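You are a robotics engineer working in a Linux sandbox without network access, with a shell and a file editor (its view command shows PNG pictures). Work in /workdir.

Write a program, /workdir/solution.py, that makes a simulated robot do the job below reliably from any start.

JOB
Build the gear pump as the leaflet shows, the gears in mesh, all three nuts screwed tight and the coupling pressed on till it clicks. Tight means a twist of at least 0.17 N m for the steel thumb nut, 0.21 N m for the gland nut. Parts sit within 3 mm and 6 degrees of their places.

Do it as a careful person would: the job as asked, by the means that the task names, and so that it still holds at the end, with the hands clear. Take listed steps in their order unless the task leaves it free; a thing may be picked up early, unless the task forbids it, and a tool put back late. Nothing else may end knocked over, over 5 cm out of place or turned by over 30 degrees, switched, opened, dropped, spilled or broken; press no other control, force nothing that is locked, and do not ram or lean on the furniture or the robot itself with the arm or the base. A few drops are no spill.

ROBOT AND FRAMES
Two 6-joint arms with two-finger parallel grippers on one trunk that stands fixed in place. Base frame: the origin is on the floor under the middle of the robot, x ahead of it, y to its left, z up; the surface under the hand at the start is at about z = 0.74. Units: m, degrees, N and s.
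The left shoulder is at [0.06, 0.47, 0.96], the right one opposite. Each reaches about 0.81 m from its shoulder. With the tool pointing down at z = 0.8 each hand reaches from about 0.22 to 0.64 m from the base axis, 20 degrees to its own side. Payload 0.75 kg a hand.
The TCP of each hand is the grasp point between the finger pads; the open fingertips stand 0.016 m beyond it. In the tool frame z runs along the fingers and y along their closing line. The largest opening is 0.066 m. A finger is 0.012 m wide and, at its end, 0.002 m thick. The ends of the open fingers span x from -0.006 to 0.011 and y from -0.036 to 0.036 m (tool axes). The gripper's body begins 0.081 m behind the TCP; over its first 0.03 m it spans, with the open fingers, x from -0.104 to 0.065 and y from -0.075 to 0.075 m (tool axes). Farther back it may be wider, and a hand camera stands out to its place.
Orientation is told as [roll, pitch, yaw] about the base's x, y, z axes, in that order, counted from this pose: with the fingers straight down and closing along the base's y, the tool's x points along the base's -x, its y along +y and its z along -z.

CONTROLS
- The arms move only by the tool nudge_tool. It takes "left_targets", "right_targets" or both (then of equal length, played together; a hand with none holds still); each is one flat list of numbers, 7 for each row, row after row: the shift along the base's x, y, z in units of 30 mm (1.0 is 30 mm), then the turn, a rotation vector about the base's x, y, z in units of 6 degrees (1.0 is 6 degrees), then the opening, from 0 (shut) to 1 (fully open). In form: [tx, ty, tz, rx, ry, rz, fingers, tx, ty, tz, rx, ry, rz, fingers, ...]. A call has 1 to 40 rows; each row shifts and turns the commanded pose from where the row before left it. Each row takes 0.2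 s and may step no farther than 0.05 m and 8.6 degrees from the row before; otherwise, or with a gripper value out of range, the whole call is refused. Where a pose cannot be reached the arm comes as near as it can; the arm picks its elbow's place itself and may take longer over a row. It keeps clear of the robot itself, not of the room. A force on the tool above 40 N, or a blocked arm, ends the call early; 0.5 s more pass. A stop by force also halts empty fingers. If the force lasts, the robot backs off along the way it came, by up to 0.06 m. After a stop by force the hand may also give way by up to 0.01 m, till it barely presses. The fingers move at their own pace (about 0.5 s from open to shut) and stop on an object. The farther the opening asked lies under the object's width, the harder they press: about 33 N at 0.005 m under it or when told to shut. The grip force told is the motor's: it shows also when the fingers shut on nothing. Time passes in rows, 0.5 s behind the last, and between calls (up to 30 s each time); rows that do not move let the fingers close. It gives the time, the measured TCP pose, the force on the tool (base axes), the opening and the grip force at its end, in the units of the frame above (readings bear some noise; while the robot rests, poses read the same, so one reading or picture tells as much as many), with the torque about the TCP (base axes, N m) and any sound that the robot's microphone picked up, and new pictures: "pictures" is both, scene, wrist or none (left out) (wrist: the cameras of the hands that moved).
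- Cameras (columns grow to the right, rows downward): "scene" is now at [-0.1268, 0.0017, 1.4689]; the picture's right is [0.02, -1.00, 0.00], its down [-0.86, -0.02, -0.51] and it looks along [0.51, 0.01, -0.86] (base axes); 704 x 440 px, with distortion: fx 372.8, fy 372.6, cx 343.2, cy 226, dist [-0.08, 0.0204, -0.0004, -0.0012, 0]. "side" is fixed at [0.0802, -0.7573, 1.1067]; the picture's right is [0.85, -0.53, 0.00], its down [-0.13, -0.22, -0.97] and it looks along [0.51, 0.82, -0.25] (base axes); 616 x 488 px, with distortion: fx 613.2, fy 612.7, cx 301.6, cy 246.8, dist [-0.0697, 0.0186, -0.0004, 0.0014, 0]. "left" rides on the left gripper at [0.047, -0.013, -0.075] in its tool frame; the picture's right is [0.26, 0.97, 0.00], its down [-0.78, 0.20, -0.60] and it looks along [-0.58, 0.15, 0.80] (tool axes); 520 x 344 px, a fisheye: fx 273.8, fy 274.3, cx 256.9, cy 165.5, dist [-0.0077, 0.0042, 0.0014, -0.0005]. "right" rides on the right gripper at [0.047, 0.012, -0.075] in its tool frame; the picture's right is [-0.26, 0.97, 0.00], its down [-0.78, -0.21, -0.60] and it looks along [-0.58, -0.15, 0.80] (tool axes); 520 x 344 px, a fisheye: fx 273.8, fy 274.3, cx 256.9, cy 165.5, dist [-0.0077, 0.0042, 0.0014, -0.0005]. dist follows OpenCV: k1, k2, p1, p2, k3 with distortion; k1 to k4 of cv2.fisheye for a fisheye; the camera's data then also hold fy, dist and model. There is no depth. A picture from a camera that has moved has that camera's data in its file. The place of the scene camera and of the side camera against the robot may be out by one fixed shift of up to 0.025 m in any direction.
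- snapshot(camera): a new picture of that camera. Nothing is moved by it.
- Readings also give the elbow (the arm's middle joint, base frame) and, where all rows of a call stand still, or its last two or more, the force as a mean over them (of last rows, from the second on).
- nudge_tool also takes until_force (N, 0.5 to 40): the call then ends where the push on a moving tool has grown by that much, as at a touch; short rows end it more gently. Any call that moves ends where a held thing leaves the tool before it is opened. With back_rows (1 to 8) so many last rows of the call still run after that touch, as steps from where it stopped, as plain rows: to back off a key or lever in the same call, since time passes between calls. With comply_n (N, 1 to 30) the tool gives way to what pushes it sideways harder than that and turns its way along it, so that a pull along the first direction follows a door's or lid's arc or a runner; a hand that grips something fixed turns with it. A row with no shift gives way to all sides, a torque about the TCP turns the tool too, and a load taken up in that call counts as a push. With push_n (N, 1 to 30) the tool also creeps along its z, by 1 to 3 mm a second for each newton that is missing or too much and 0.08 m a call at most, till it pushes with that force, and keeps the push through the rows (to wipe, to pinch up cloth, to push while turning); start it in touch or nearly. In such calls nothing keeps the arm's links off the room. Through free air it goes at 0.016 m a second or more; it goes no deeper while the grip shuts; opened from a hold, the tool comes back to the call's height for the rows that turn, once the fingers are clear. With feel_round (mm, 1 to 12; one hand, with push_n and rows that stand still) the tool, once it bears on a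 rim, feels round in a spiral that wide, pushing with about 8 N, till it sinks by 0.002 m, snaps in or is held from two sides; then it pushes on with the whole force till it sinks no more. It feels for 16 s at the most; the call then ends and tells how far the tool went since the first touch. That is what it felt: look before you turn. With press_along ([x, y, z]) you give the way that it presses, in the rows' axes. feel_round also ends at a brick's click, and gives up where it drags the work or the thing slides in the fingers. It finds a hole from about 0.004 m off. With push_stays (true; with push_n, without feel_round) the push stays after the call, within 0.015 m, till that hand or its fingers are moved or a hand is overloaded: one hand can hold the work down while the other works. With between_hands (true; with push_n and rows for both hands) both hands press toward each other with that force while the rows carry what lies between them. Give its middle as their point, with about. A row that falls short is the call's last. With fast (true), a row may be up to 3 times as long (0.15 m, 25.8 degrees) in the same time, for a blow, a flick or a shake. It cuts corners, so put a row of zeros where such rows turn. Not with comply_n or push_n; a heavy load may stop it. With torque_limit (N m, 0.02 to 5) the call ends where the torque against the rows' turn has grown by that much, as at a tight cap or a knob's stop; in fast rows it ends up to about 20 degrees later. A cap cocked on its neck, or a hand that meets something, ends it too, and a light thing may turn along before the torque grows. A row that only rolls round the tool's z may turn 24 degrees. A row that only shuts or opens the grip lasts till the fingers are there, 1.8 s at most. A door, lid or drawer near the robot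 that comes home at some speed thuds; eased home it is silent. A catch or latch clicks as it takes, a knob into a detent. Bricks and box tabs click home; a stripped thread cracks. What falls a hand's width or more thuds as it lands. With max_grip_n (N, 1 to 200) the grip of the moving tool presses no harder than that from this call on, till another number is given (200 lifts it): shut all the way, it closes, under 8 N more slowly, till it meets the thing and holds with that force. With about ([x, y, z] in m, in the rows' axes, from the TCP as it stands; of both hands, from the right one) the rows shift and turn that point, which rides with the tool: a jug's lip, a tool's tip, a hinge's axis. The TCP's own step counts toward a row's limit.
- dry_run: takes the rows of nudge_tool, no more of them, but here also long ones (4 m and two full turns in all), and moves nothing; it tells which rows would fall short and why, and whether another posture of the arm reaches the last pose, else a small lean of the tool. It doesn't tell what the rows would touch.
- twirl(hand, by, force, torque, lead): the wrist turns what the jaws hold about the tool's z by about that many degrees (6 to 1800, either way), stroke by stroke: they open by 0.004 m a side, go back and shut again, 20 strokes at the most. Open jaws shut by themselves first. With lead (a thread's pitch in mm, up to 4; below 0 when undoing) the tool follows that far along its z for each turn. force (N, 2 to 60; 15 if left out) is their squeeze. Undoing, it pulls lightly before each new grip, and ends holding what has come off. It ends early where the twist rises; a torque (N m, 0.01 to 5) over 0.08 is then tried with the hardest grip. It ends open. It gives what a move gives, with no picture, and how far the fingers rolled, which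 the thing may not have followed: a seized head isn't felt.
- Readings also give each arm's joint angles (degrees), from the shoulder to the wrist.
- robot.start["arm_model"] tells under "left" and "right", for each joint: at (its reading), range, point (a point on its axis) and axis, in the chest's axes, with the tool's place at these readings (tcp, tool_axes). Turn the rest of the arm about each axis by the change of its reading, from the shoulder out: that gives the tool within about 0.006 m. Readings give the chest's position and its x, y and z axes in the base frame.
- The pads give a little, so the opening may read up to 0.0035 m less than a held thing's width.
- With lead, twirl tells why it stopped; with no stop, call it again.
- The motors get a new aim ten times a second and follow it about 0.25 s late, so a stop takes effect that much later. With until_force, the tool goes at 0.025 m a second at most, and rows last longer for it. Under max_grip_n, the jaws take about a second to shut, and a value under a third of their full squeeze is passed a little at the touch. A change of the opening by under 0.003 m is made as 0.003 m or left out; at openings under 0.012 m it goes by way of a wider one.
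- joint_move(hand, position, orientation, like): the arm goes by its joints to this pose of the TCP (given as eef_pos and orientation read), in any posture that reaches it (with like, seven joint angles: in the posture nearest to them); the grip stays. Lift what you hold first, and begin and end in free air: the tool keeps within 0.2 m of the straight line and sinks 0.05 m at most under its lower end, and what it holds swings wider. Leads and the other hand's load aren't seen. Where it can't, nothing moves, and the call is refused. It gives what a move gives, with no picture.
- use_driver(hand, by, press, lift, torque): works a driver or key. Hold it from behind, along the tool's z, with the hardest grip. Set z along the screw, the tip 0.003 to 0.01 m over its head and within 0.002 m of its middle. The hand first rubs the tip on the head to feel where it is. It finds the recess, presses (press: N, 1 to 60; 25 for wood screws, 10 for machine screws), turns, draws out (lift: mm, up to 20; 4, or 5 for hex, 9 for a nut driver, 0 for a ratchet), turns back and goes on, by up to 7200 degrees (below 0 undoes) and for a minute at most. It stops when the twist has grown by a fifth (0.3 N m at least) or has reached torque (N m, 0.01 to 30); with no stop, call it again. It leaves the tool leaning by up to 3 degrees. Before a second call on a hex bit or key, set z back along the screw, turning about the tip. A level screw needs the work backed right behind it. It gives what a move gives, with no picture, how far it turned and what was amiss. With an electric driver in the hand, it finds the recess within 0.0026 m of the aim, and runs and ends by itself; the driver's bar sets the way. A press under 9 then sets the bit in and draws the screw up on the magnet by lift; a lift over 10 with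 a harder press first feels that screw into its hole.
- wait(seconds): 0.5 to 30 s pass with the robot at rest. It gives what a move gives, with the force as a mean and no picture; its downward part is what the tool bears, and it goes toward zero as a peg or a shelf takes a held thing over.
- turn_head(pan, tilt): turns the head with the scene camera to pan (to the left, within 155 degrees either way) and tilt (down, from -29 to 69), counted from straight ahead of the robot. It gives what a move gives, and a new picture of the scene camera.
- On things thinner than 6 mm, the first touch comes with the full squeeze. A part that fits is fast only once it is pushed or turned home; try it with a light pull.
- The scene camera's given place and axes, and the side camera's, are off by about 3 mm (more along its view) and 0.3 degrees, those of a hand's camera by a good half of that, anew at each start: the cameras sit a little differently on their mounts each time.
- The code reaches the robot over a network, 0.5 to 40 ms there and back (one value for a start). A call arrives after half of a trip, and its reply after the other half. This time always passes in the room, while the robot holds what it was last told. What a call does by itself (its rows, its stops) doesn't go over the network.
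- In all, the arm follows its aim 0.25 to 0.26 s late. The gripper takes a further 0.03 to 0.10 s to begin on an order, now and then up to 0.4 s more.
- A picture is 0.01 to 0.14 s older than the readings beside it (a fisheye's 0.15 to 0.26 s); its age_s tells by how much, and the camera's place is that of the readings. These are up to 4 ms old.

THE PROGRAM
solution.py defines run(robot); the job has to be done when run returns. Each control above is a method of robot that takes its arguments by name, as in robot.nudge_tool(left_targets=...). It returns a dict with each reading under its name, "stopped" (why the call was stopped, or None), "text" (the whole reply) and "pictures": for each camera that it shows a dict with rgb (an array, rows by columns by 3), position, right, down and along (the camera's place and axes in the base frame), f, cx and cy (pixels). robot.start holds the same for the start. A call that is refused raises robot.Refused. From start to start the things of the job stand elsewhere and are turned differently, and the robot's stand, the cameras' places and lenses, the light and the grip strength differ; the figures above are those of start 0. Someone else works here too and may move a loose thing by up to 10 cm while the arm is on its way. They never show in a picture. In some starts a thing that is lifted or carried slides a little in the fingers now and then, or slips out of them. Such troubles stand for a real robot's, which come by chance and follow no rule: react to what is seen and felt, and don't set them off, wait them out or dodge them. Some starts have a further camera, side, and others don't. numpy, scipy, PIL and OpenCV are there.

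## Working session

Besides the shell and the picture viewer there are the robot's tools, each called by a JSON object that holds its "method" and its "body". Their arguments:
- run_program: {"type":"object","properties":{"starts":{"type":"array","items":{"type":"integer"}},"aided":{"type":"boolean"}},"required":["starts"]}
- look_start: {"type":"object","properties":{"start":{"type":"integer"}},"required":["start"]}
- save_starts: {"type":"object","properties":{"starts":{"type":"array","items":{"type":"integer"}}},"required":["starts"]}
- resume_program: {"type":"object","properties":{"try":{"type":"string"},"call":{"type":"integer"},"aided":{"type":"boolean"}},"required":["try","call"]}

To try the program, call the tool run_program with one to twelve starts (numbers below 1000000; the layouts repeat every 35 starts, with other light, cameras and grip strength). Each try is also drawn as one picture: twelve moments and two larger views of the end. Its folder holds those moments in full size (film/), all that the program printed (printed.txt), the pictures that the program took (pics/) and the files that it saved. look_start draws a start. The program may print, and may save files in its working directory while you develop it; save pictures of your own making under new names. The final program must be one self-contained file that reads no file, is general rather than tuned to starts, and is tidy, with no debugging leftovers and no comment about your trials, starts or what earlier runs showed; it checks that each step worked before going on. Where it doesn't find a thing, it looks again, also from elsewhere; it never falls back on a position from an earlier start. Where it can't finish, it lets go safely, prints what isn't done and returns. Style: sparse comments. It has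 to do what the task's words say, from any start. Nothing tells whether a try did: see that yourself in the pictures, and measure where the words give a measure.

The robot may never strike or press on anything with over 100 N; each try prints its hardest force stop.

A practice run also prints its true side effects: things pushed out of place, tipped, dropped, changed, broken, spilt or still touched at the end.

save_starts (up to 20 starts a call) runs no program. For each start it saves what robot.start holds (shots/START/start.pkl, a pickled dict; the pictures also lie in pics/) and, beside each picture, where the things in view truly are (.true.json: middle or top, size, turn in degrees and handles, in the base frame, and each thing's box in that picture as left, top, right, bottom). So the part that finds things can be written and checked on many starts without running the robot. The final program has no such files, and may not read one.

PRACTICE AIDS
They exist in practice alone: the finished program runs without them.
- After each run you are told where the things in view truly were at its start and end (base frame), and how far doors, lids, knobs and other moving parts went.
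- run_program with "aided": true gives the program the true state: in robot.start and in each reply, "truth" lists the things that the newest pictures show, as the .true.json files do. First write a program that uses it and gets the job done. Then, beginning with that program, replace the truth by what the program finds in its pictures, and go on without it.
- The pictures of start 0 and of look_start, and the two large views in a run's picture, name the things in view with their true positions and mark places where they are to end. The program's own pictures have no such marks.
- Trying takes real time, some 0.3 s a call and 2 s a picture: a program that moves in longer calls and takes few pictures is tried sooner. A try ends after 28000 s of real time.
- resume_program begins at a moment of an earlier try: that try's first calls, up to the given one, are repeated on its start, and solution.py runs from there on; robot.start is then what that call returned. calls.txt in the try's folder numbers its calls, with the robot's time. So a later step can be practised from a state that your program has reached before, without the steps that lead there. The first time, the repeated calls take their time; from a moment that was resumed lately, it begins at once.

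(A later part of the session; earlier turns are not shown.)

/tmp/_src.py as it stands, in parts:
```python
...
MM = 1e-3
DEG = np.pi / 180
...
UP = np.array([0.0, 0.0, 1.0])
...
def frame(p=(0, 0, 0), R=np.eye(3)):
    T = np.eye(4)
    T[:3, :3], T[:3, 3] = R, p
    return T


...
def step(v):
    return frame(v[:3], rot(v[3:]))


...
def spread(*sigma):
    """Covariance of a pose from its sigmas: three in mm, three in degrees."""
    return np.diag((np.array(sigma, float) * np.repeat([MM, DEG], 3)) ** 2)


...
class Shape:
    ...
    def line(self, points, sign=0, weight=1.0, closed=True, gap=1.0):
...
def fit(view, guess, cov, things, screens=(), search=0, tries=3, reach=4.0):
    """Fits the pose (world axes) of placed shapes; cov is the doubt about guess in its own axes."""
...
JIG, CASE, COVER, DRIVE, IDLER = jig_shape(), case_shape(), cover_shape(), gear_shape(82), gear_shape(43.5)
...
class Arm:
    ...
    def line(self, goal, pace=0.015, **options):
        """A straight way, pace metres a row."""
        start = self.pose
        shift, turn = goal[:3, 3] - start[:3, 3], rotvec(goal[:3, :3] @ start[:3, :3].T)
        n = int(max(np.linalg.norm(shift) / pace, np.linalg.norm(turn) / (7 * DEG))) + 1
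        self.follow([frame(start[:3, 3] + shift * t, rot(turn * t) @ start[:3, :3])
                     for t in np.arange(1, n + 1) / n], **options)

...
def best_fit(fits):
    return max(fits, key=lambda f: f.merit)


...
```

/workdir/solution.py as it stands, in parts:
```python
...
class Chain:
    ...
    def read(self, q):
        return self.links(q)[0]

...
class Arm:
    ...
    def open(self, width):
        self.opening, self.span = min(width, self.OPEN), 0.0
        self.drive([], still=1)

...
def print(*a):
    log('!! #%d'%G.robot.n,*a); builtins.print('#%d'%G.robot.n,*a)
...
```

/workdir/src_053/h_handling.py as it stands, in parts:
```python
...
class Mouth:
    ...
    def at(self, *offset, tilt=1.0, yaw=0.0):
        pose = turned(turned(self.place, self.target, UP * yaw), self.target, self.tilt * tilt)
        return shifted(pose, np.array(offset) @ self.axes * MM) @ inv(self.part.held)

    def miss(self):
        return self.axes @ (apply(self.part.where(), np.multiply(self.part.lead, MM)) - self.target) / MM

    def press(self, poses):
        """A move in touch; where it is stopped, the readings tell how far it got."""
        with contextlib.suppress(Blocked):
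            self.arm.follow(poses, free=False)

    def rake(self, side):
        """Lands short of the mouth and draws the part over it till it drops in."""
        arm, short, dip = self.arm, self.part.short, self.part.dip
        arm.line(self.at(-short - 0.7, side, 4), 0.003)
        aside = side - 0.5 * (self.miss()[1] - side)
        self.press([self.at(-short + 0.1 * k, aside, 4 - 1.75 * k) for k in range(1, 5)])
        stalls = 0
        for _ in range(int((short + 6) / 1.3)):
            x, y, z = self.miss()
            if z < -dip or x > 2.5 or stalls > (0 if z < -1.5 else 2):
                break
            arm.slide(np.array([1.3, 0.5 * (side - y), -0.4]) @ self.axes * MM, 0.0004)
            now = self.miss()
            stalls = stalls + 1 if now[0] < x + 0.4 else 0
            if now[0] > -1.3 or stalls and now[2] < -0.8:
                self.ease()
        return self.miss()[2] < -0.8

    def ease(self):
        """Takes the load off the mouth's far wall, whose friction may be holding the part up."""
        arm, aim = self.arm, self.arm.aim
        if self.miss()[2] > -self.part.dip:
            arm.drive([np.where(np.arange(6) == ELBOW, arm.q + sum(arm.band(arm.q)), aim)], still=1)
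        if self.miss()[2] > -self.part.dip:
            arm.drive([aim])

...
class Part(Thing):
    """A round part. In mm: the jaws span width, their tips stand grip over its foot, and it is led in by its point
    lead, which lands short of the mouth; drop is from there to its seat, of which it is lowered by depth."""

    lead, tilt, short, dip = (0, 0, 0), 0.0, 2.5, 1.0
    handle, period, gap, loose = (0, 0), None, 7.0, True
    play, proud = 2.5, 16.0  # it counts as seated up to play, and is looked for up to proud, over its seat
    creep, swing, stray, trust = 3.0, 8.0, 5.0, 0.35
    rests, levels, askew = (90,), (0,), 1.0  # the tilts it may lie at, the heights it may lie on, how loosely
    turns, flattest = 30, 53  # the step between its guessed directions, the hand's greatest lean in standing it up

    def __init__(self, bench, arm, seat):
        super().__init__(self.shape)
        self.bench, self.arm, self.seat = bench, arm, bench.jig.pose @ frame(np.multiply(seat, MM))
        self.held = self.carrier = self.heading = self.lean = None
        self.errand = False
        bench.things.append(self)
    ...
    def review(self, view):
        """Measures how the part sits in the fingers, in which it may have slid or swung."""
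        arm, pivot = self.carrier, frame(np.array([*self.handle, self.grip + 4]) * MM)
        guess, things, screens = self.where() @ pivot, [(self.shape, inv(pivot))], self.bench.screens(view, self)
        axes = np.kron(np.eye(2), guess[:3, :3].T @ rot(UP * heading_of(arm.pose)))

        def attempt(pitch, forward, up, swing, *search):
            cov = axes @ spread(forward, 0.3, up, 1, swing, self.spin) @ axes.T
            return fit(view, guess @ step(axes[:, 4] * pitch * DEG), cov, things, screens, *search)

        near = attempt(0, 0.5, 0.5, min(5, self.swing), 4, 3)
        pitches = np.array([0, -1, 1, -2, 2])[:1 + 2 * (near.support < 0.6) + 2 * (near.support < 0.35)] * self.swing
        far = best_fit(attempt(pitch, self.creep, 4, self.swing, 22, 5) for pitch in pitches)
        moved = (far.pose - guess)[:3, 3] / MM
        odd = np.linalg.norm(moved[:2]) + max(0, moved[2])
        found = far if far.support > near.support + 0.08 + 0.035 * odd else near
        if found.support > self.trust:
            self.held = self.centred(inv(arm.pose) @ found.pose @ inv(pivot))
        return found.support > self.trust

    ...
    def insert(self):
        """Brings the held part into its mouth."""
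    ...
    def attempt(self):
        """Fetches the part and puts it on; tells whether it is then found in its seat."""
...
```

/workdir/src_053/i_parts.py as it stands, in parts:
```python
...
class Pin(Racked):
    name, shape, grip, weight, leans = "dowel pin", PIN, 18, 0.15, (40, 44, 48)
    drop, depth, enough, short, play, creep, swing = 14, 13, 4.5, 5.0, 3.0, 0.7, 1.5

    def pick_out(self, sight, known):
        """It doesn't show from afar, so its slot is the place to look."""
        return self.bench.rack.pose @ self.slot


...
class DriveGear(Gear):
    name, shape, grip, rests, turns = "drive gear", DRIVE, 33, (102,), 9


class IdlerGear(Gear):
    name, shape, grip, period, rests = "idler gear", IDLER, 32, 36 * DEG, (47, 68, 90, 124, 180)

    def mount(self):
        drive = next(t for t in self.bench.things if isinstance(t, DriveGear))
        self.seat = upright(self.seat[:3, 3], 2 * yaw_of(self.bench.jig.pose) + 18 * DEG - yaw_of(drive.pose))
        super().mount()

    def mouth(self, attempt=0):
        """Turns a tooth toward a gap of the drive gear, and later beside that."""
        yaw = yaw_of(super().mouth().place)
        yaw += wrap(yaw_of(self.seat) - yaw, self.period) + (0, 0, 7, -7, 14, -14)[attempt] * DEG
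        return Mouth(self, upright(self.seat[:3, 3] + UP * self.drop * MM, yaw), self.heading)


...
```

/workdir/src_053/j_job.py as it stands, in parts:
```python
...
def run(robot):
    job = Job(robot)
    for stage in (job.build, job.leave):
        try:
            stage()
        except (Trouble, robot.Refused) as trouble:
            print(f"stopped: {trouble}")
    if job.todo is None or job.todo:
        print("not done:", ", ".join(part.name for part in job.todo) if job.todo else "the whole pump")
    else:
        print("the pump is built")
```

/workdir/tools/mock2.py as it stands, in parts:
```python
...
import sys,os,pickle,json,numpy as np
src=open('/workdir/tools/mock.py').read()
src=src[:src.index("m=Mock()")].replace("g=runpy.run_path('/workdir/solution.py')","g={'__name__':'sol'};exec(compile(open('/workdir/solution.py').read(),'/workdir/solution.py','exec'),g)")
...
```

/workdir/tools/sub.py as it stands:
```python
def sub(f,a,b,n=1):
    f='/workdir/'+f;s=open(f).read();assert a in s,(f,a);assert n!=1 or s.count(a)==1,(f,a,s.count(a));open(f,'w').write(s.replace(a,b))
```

```bash
cd /workdir; cat src/c_survey.py src/f_plan.py src/g_bench.py
```

```text
# ---------------------------------------------------------------- finding things by their colour

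# Against the table: log brightness, log red over green, log blue over green; then their spreads.
TINTS = {"table": (-0.08, 0.0, 0.0, 0.25, 0.03, 0.035), "grey": (-0.2, -0.03, 0.115, 0.42, 0.04, 0.045),
         "black": (-1.55, 0.0, 0.03, 0.4, 0.13, 0.15), "green": (-0.9, -0.75, -0.3, 0.45, 0.3, 0.2),
         "orange": (-0.6, 0.7, -0.75, 0.45, 0.2, 0.3), "brass": (-0.75, 0.22, -0.62, 0.45, 0.1, 0.24),
         "blue": (-0.9, -0.55, 0.75, 0.45, 0.3, 0.3)}


class Survey:
    """A picture laid flat on the table, each place rated by its colour."""

    CELL = 1.5 * MM
    AXES = np.arange(0.18, 0.86, CELL), np.arange(-0.52, 0.56, CELL)

    def __init__(self, view):
        self.view, self.level = view, TABLE + 8 * MM
        self.grid = np.stack(np.meshgrid(*self.AXES, indexing="ij"), -1)
        local = apply(inv(view.pose), np.dstack([self.grid, np.full(self.grid.shape[:2], self.level)]))
        self.uv = np.where(local[..., 2:] > 0.01, view.project(local), -1)
        self.seen = view.is_free(self.uv)
        rgb = np.maximum(view.sample(cv2.GaussianBlur(view.rgb, (0, 0), 0.7), self.uv), 0)
        colour = np.log(rgb + 2) @ np.array([[1 / 3, 1, 0], [1 / 3, -1, -1], [1 / 3, 0, 1]], np.float32)
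        near = self.seen & (np.abs(self.grid - [0.45, 0]) < [0.2, 0.42]).all(-1)
        usual = ground = np.median(colour[near], 0) if near.any() else np.zeros(3, np.float32)
        for limit in ([0.5, 0.06, 0.06], [0.25, 0.05, 0.05], [0.15, 0.04, 0.04]):
            bare = (self.seen & (np.abs(colour - ground) < limit).all(-1)).astype(np.float32)[..., None]
            total, weight = (cv2.blur(cv2.blur(a, (31, 31)), (31, 31)) for a in (colour * bare, bare))
            ground = (total + 0.01 * usual) / (weight[..., None] + 0.01)
        odds = np.array([np.exp(-0.5 * (((colour - ground - t[:3]) / t[3:]) ** 2).sum(-1)) for t in TINTS.values()])
        self.share = dict(zip(TINTS, (odds / (odds.sum(0) + 1e-3) * self.seen).astype(np.float32)))

    def outline(self, shape, pose, corner, size, grow=0):
        """What a placed shape covers of a patch of the flat picture."""
        mask, eye = np.zeros(size, np.uint8), self.view.pose[:3, 3]
        for ring, _, z0, z1, _ in shape.blocks:
            X = apply(pose, np.vstack([np.c_[ring, np.full(len(ring), z)] for z in (z0, z1)]))
            xy = eye[:2] + (X - eye)[:, :2] * (eye[2] - self.level) / np.maximum(eye[2] - X[:, 2:], 0.01)
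            cv2.fillConvexPoly(mask, cv2.convexHull(np.int32((xy - corner)[:, ::-1] / self.CELL * 8)), 1, shift=3)
        return ndimage.binary_dilation(mask, iterations=grow) if grow else mask > 0

    def explained(self, known):
        mask = np.zeros(self.seen.shape, bool)
        for shape, pose in known:
            mask |= self.outline(shape, pose, self.grid[0, 0], mask.shape)
        return ndimage.binary_dilation(mask, iterations=2)

    def search(self, shape, tints, rests, known=(), near=None, reach=np.inf, on=("table",)):
        """The likeliest places of a shape that lies in one of the poses rests, as (score, pose), best first."""
        taken = self.explained(known)
        like = sum(self.share[tint] for tint in tints) * ~taken
        ground = np.where(taken | ~self.seen, np.float32(1), sum(self.share[tint] for tint in on))
        middle = np.array([0.45, 0.0]) if near is None else near[:2]
        half = int((np.linalg.norm(shape.cloud, axis=1).max() + 0.02) / self.CELL)
        scores = []
        for rest in rests:
            patch = shape, shifted(rest, [*middle, TABLE]), middle - half * self.CELL, (2 * half + 1,) * 2
            inside, ring = self.outline(*patch), self.outline(*patch, 6) & ~self.outline(*patch, 3)
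            filled, apart = (cv2.filter2D(a, -1, b / b.sum()) for a, b in ((like, inside), (ground, ring)))
            scores.append(filled * apart ** 3)
        best = np.max(scores, 0) * (np.linalg.norm(self.grid - middle, axis=-1) < reach)
        found = []
        for _ in range(4):
            k = np.unravel_index(best.argmax(), best.shape)
            found.append((best[k], shifted(rests[np.argmax([s[k] for s in scores])], [*self.grid[k], TABLE])))
            best *= ~self.outline(shape, found[-1][1], self.grid[0, 0], best.shape, 4)
        return found

    def board(self, known):
        """Points of the biggest thing that rises behind the work, taken as a wall that leans back a little."""
        other = self.seen & (self.share["table"] < 0.3) & (self.grid[..., 0] > 0.4) & ~self.explained(known)
        labels, n = ndimage.label(ndimage.binary_opening(ndimage.binary_closing(other, iterations=2), iterations=5))
        region = labels == 1 + np.argmax(np.bincount(labels.ravel(), minlength=2)[1:])
        foot = np.array([self.grid[column.argmax(), k] for k, column in enumerate(region.T) if k % 4 == 0 and column.any()])
        return np.array([[x + 0.2 * z, y, TABLE + z] for x, y in foot for z in np.arange(0, 0.27, 0.01)]).reshape(-1, 3)


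# ---------------------------------------------------------------- where a hand may go

def price(option):
    return option[0]


def cheapest(options):
    return min(options, key=price, default=(np.inf, None, None))


def pinch(point, heading, lean, ahead=0.5 * MM):
    """Tool pose whose lowest finger corners are level with point and a little short of it."""
    T = leaning(np.zeros(3), heading, lean)
    return shifted(T, point - apply(T, TIP) - ahead * np.array([np.cos(heading), np.sin(heading), 0]))


def viewpoint(arm, target, heading, lean, distance):
    """Tool pose whose camera sees target just ahead of the fingertips."""
    T, eye = leaning(np.zeros(3), heading, lean), arm.lens[:3, 3]
    return shifted(T, target - apply(T, eye + unit(np.array([0.016, 0, 0.016]) - eye) * distance))


class Hand:
    """The hand's hulls at one opening, for telling how near it comes to things."""

    def __init__(self, width):
        hulls = finger_hulls(width) + HAND_HULLS
        self.margins = np.array([0, 0, 2, 2, 2, 2]) * MM
        self.planes = [np.unique(ConvexHull(hull).equations.round(6), axis=0) for hull in hulls]
        self.corners = np.vstack(hulls[2:])

    def clearance(self, pose, cloud):
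        cloud = cloud[cloud[:, 2] > apply(pose, [TIP, HEEL])[:, 2].min() - MM]
        local = apply(inv(pose), cloud[np.linalg.norm(cloud - apply(pose, [0, 0, -0.06]), axis=1) < 0.16])
        gaps = [(local @ planes[:, :3].T + planes[:, 3]).max(1).min(initial=1.0) for planes in self.planes]
        return min((gaps - self.margins).min(), apply(pose, self.corners)[:, 2].min() - TABLE - 4 * MM)


@functools.lru_cache(maxsize=None)
def hand(width):
    return Hand(width)


def strain(arm, pose):
    """How awkward a pose is for an arm: 0 is easy, infinite is not to be taken."""
    room = ((apply(pose, HAND_CORNERS) - arm.chain.shift)[:, ::2] - DECK_EDGE).max(1).min() / MM
    if arm.chain.stretch(pose) > 0.61 or room < 6:
        return np.inf
    q = arm.chain.posture(pose)
    if q is None:
        return np.inf
    _, shoulder, elbow, twist, bend, roll = q / DEG
    if shoulder > 67.5 or not 33 < elbow < 150 or abs(twist) > 150 or not 17 < bend < 115 or abs(roll) > 160:
        return np.inf
    return max(0, 62 - elbow) ** 2 / 300 + max(0, 35 - bend) ** 2 / 150 + (twist / 90) ** 2 + max(0, 30 - room) ** 2 / 400


def awkwardness(arm, pose, hand, cloud, bound=np.inf):
    """The strain, and below bound also the cost of coming near to things."""
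    cost = strain(arm, pose)
    if cost >= bound:
        return np.inf
    gap = hand.clearance(pose, cloud) / MM
    return cost + (np.inf if gap < 1.5 else max(0, 7 - gap) ** 2 / 5)


def best_heading(arm, place, lean, hand, cloud, headings=None):
    """The cost and heading of the best of the poses place(heading, lean)."""
    if headings is None:
        headings = bearing(place(0, lean)[:3, 3] - arm.chain.shoulder) + np.arange(-72, 73, 6) * DEG
    best = np.inf, None
    for heading in headings:
        best = min(best, (awkwardness(arm, place(heading, lean), hand, cloud, best[0]), heading), key=price)
    return best


# ---------------------------------------------------------------- the bench

ROUGH, UNSURE = 6.0, 8.0  # doubts of a thing found from afar, and of one that may also have fallen over


def yaws(gap):
    return [upright([0, 0, 0], a * DEG) for a in np.arange(-90, 90, gap)]


def best_fit(fits):
    return max(fits, key=lambda f: f.merit)


class Thing:
    """Something on the table. Exact things serve to correct the arms; doubt is in mm."""

    tints, spin, exact, loose = (), 0.01, False, False

    def __init__(self, shape, pose=None):
        self.shape, self.pose, self.doubt = shape, pose, ROUGH

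    def where(self):
        return self.pose


class Bench:
    """Both arms and what is known of the things."""

    def __init__(self, robot):
        self.robot = robot
        self.left, self.right = Arm(robot, "left"), Arm(robot, "right")
        self.jig, self.rack = Thing(JIG), Thing(RACK)
        self.jig.exact = True
        self.things = [self.jig, self.rack]
        self.board, self.eye_shift = np.zeros((0, 3)), np.zeros(3)

    def other(self, arm):
        return self.left if arm is self.right else self.right

    def nearest(self, pose):
        return min(self.left, self.right, key=lambda arm: arm.out(pose))

    def placed(self, *but):
        return [(t.shape, t.pose) for t in self.things if t not in but and t.pose is not None]

    def cloud(self, *but):
        return np.vstack([self.board] + [apply(pose, shape.cloud) for shape, pose in self.placed(*but)])

    def screens(self, view, *but):
        around = [(t.shape, t.where()) for t in self.things if t not in but and t.where() is not None]
        return [(shape, pose) for shape, pose in around if np.linalg.norm(pose[:3, 3] - view.pose[:3, 3]) < 0.3]

    def travel(self, arm, goal, hang=0.0):
        """Rises, crosses over everything and comes to rest at or above goal; hang is the load's depth under the tool."""
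        self.park(self.other(arm))
        top = max([apply(pose, shape.cloud)[:, 2].max() for shape, pose in self.placed()], default=0)
        self.cross(arm, goal, max(TABLE + 0.15, top + max(hang, 0.015) + 0.03))

    def park(self, arm):
        if not arm.parked:
            self.cross(arm, leaning([0.3, np.sign(arm.chain.shoulder[1]) * 0.45, 1.0], 0, 0), TABLE + 0.17)
            arm.parked = True

    def cross(self, arm, goal, level):
        def raised(pose):
            pose = shifted(pose, UP * max(0, level - pose[2, 3]))
            while arm.chain.stretch(pose) > 0.594:
                pose = shifted(pose, unit(arm.chain.shoulder - pose[:3, 3]) * [1, 1, 0] * 0.002)
            return pose

        arm.parked = False
        if arm.pose[2, 3] < level - 0.01:
            arm.line(raised(arm.pose), 0.025)
        if arm.lost:
            arm.jump(arm.q)
        start, end = arm.q, arm.chain.posture(raised(goal))
        if end is None:
            raise Trouble(f"the {arm.side} arm can't reach a pose")
        way = [arm.chain.true(start + (end - start) * t) for t in np.linspace(0, 1, 6)]
        n = int(sum(max(np.linalg.norm(d[:3]) / 0.028, np.linalg.norm(d[3:]) / (6 * DEG))
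                    for d in (unstep(inv(a) @ b) for a, b in zip(way, way[1:])))) + 2
        t = np.arange(1, n + 1) / n
        arm.follow([raised(arm.chain.true(start + (end - start) * s)) for s in (t + 3 * t ** 2 - 2 * t ** 3) / 2])
        if arm.weight < HEAVY:
            arm.jump(arm.q)

    def overlook(self, arm, point, turn=0.0, lean=15.0, distance=0.19):
        """A picture of point from above; turn and lean are in degrees."""
        heading = bearing(point - arm.chain.shoulder) + turn * DEG
        self.travel(arm, viewpoint(arm, point, heading, lean * DEG, distance))
        return arm.look()

    def peer(self, point, turn, lean):
        """The like picture by the nearer arm, from as close as the hand has room."""
        arm = self.nearest(frame(point))
        goal = viewpoint(arm, point, bearing(point - arm.chain.shoulder) + turn * DEG, lean * DEG, 0.15)
        self.travel(arm, goal)
        for pose in (shifted(goal, UP * height) for height in (0, 0.02, 0.04)):
            if awkwardness(arm, pose, hand(arm.OPEN), self.cloud()) < np.inf:
                arm.line(pose, 0.025)
                break
        return arm.look()

    def scenes(self):
        """Pictures of the scene camera with the arms out of its way."""
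        self.park(self.left)
        self.park(self.right)
        for pan, tilt in ((0, 48), (15, 56), (-15, 42)):
            view = View(self.robot.turn_head(pan=pan, tilt=tilt)["pictures"]["scene"])
            view.pose = shifted(view.pose, self.eye_shift)
            yield view

    def find_fixtures(self):
        for view in self.scenes():
            guess = Survey(view).search(JIG, ["blue"], yaws(6))[0][1]
            found = best_fit(fit(view, guess @ upright([0, 0, 0], a), spread(5, 5, 15, 0.3, 0.3, 4), [(JIG, HERE)],
                                 search=4, reach=3) for a in (0, np.pi))
            if found.support < 0.5:
                continue
            sunk = UP * (TABLE - found.pose[2, 3])
            self.eye_shift, view.pose = self.eye_shift + sunk, shifted(view.pose, sunk)
            self.jig.pose = upright(found.pose[:3, 3] + sunk, yaw_of(found.pose))
            sight = Survey(view)
            score, guess = sight.search(RACK, ["grey", "brass"], yaws(4), self.placed())[0]
            if score > 0.2:
                pose = fit(view, guess, spread(4, 4, 0.5, 0.2, 0.2, 3), [(RACK, HERE)], search=3, reach=2).pose
                around = sight.outline(RACK, pose, sight.grid[0, 0], sight.seen.shape, 8)
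                gears = sight.grid[around & (sight.share["brass"] > 0.5)]
                flipped = ((gears - pose[:2, 3]) @ pose[:2, 1]).sum() < 0
                self.rack.pose = upright([*pose[:2, 3], TABLE], yaw_of(pose) + np.pi * flipped)
                return sight
        raise Trouble("the jig and the rack aren't seen")

    def see_jig(self, arm, view):
        """Corrects the arm's errors by a picture of the jig and of what sits on it."""
        place, exact = self.jig.pose, [t for t in self.things if t.exact]
        things, screens = [(t.shape, inv(place) @ t.pose) for t in exact], self.screens(view, *exact)
        doubt = arm.chain.doubt(arm.q, place)[1]
        cov = 4 * doubt + spread(0.5, 0.5, 0.5, 0.2, 0.2, 0.2)
        if np.trace(doubt[:3, :3]) > (4 * MM) ** 2:
            blue = Survey(view).search(JIG, ["blue"], [upright([0, 0, 0], yaw_of(place))], near=place[:3, 3], reach=0.09)
            found = best_fit(fit(view, guess, cov, things, screens, 55, 8, 6) for guess in (place, blue[0][1]))
        else:
            found = fit(view, place, cov, things, screens, 8, 2)
        found = fit(view, found.pose, spread(5, 5, 5, 2, 2, 2), things, screens, reach=3)
        if found.support < 0.55 or found.count < 20:
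            return False
        arm.chain.learn(arm.q, place, found)
        arm.pose = arm.chain.true(arm.q)
        view.pose = arm.pose @ arm.lens
        return True

    def calibrate(self, arm):
        side, seen = np.sign(arm.chain.shoulder[1]), 0
        for turn, lean, distance in ((0, 8, 0.22), (30, 14, 0.2), (-32, 20, 0.19), (0, -8, 0.2), (0, 30, 0.17)) * 2:
            with contextlib.suppress(Trouble):
                seen += self.see_jig(arm, self.overlook(arm, apply(self.jig.pose, UP * 0.03), side * turn, lean, distance))
            if seen == 5:
                return
        raise Trouble(f"the {arm.side} hand's camera doesn't see the jig")

    def spot(self, view, thing, guesses=None, least=0.45):
        """Finds a thing anew in a hand's picture."""
        search = int(min(2.5 * thing.doubt * MM * view.focal[0] / np.linalg.norm(thing.pose[:3, 3] - view.pose[:3, 3]), 36))
        tilt = max(0.2, 0.1 * thing.doubt)
        cov = spread(thing.doubt, thing.doubt, max(0.7, 0.3 * thing.doubt), tilt, tilt, thing.spin * min(thing.doubt, 3))
        if fallen(thing.pose):
            cov, least = spread(*[max(2, 0.6 * thing.doubt)] * 3, 3, 3, thing.spin), 0.75 * least
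        found = best_fit(fit(view, guess, cov, [(thing.shape, HERE)], self.screens(view, thing), search, 4)
                         for guess in guesses or [thing.pose])
        if found.support < least or found.count < 12:
            return False
        thing.pose, thing.doubt = found.pose, 1.0
        return True

    def spot_near(self, view, part, radius):
        for thing in self.things:
            if thing.loose and thing.pose is not None and 0 < np.linalg.norm(thing.pose[:3, 3] - part.pose[:3, 3]) < radius:
                self.spot(view, thing)

    def survey(self, sight, parts):
        """Finds loose parts by their colour and outline."""
        known = self.placed(*parts)
        for part in sorted(parts, key=lambda p: -len(p.shape.cloud)):
            pose = part.pick_out(sight, known)
            if pose is None or part.pose is None or np.linalg.norm(pose[:3, 3] - part.pose[:3, 3]) > 0.012:
                part.pose, part.doubt = pose, UNSURE
            if pose is not None:
                known.append((part.shape, pose))

    def refresh(self):
        self.survey(Survey(next(self.scenes())), [t for t in self.things if t.loose])

    def seek(self, part):
        """Looks for a part with the scene camera, then with each hand from above."""
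        for view in self.scenes():
            self.survey(Survey(view), [t for t in self.things if t.loose or t is part])
            if part.pose is not None:
                return
        for arm, x, y in ((self.left, 0.6, 0.15), (self.left, 0.6, 0.36), (self.left, 0.4, 0.15),
                          (self.right, 0.6, -0.1), (self.right, 0.4, -0.15)):
            self.survey(Survey(self.overlook(arm, np.array([x, y, TABLE]), 0, 5, 0.3)), [part])
            if part.pose is not None:
                return
        raise Trouble(f"the {part.name} isn't seen")

    def free_spots(self, part, gap):
        """Places on the table's bare middle that lie at least gap from everything else."""
        grid = np.mgrid[0.3:0.6:0.015, -0.36:0.36:0.015].reshape(2, -1).T
        return grid[cKDTree(self.cloud(part)[:, :2]).query(grid)[0] > gap]
```

```bash
cd /workdir; cat > /tmp/ed.py <<'E'
import sys; sys.path.insert(0,'/workdir/tools')
from sub import sub
f='src/h_handling.py'
sub(f,'''        arm, short, dip = self.arm, self.part.short, self.part.dip
        arm.line(self.at(-short - 0.7, side, 4), 0.003)
        aside = side - 0.5 * (self.miss()[1] - side)
        self.press([self.at(-short + 0.1 * k, aside, 4 - 1.75 * k) for k in range(1, 5)])
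        stalls = 0
        for _ in range(int((short + 6) / 1.3)):
            x, y, z = self.miss()
''','''        arm, short, dip, start = self.arm, self.part.short, self.part.dip, side - self.part.drift
        arm.line(self.at(-short - 0.7, start, 4), 0.003)
        aside = start - 0.5 * (self.miss()[1] - start)
        self.press([self.at(-short + 0.1 * k, aside, 4 - 1.75 * k) for k in range(1, 5)])
        stalls, passed = 0, self.miss()[1]
        for _ in range(int((short + 6) / 1.3)):
            x, y, z = self.miss()
            passed = y if x < 0 else passed
''')
sub(f,'''                self.ease()
        return self.miss()[2] < -0.8
''','''                self.ease()
        if self.miss()[2] < -0.8:
            return True
        self.part.drift = np.clip(self.part.drift + 0.7 * (passed - side), -2, 2.5)
        return False
''')
sub(f,'''    creep, swing, stray, trust = 3.0, 8.0, 5.0, 0.35
''','''    drift, slides = 0.0, ()  # how far the arm strays across in a rake; how far the part may slide down in the jaws
    creep, swing, stray, trust = 3.0, 8.0, 5.0, 0.35
''')
sub(f,'''        def attempt(pitch, forward, up, swing, *search):
            cov = axes @ spread(forward, 0.3, up, 1, swing, self.spin) @ axes.T
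            return fit(view, guess @ step(axes[:, 4] * pitch * DEG), cov, things, screens, *search)
''','''        def attempt(pitch, forward, up, swing, *search, down=0):
            cov = axes @ spread(forward, 0.3, up, 1, swing, self.spin) @ axes.T
            return fit(view, guess @ step(axes[:, 4] * pitch * DEG) @ frame(UP * -down * MM), cov, things, screens, *search)
''')
sub(f,'''        found = far if far.support > near.support + 0.08 + 0.035 * odd else near
''','''        found = far if far.support > near.support + 0.08 + 0.035 * odd else near
        if found.support <= self.trust:
            found = best_fit([found] + [attempt(0, self.creep, 4, self.swing, 22, 5, down=down) for down in self.slides])
''')
f='src/i_parts.py'
sub(f,'''    drop, depth, enough, short, play, creep, swing = 14, 13, 4.5, 5.0, 3.0, 0.7, 1.5
''','''    drop, depth, enough, short, play, creep, swing, drift = 14, 13, 4.5, 5.0, 3.0, 0.7, 1.5, 0.7
''')
sub(f,'''    name, shape, grip, rests, turns = "drive gear", DRIVE, 33, (102,), 9
''','''    name, shape, grip, slides, rests, turns = "drive gear", DRIVE, 33, (10, 20, 30), (102,), 9
''')
sub(f,'''    name, shape, grip, period, rests = "idler gear", IDLER, 32, 36 * DEG, (47, 68, 90, 124, 180)
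''','''    name, shape, grip, period, slides, rests = "idler gear", IDLER, 32, 36 * DEG, (7,), (47, 68, 90, 124, 180)
''')
E
python3 /tmp/ed.py && ./mk.sh && timeout 500 python3 tools/mock2.py | tail -5
```

```text
#961 the pump is built
```

```bash
cd /workdir; cat > /tmp/ed.py <<'E'
import sys; sys.path.insert(0,'/workdir/tools')
from sub import sub
sub('src/j_job.py','''        except (Trouble, robot.Refused) as trouble:
''','''        except Exception as trouble:  # whatever it is, the hands are still to let go
''')
E
python3 /tmp/ed.py; ./mk.sh final; wc solution.py; python3 - <<'E'
import ast,re,collections
src=open('/workdir/solution.py').read(); t=ast.parse(src)
names=collections.Counter(re.findall(r'[A-Za-z_]\w*',src))
defs=[n.name for n in ast.walk(t) if isinstance(n,(ast.FunctionDef,ast.ClassDef))]+[n.id for n in ast.walk(t) if isinstance(n,ast.Name) and isinstance(n.ctx,ast.Store)]+[n.attr for n in ast.walk(t) if isinstance(n,ast.Attribute) and isinstance(n.ctx,ast.Store)]
print('used once:',sorted({d for d in defs if names[d]==1}))
print('long lines:',sum(len(l)>130 for l in src.split('\n')), max(map(len,src.split('\n'))))
E
grep -n "#" solution.py | grep -v "# ------"; grep -n "print(\|open(\|truth\|pickle" solution.py; cp -r src src_054; cp solution.py /tmp/final_054.py
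```

```text
 2096 12181 98960 solution.py
used once: ['__len__', 'limits']
long lines: 0 125
458:DECK_EDGE = np.array([0.188, 0.835])  # x and z of the upper front edge of the robot's own trunk
459:TIP, HEEL, PAD = np.array([[8.7, 0, 16], [-0.9, 0, 16], [3.9, 0, 10.5]]) * MM  # a finger end's corners and its middle
464:# Against the table: log brightness, log red over green, log blue over green; then their spreads.
681:    LIFTS = 0.555  # farther out, the shoulder can't raise a heavy part
940:ROUGH, UNSURE = 6.0, 8.0  # doubts of a thing found from afar, and of one that may also have fallen over
1269:    play, proud = 2.5, 16.0  # it counts as seated up to play, and is looked for up to proud, over its seat
1270:    drift, slides = 0.0, ()  # how far the arm strays across in a rake; how far the part may slide down in the jaws
1272:    rests, levels, askew = (90,), (0,), 1.0  # the tilts it may lie at, the heights it may lie on, how loosely
1273:    turns, flattest = 30, 53  # the step between its guessed directions, the hand's greatest lean in standing it up
2091:        except Exception as trouble:  # whatever it is, the hands are still to let go
850:    def open(self, width):
1517:        arm.open((self.width + gap) * MM)
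1579:        print(f"{self.name}: it isn't in its seat")
1594:            print(f"{self.name}: {trouble}")
1607:                print(f"{self.name}: {trouble}")
1940:            arm.open((self.width + self.gap) * MM)
1953:            arm.open((self.width + self.gap) * MM)
1973:                print(f"{self.name}: {trouble}")
2092:            print(f"stopped: {trouble}")
2094:        print("not done:", ", ".join(part.name for part in job.todo) if job.todo else "the whole pump")
2096:        print("the pump is built")
```

```bash
cd /workdir; grep -n "limits" src/*.py tools/*.py | head; sed -i '/self.limits = /d' src/d_chain.py; ./mk.sh && timeout 500 python3 tools/mock2.py | tail -2; ./mk.sh final; rm -r src_054; cp -r src src_054; cp solution.py /tmp/final_054.py; grep -c "dev hooks" solution.py
```

```text
src/d_chain.py:19:        self.limits = np.array(model["range"])[self.JOINTS] * DEG
#961 the pump is built
0
```

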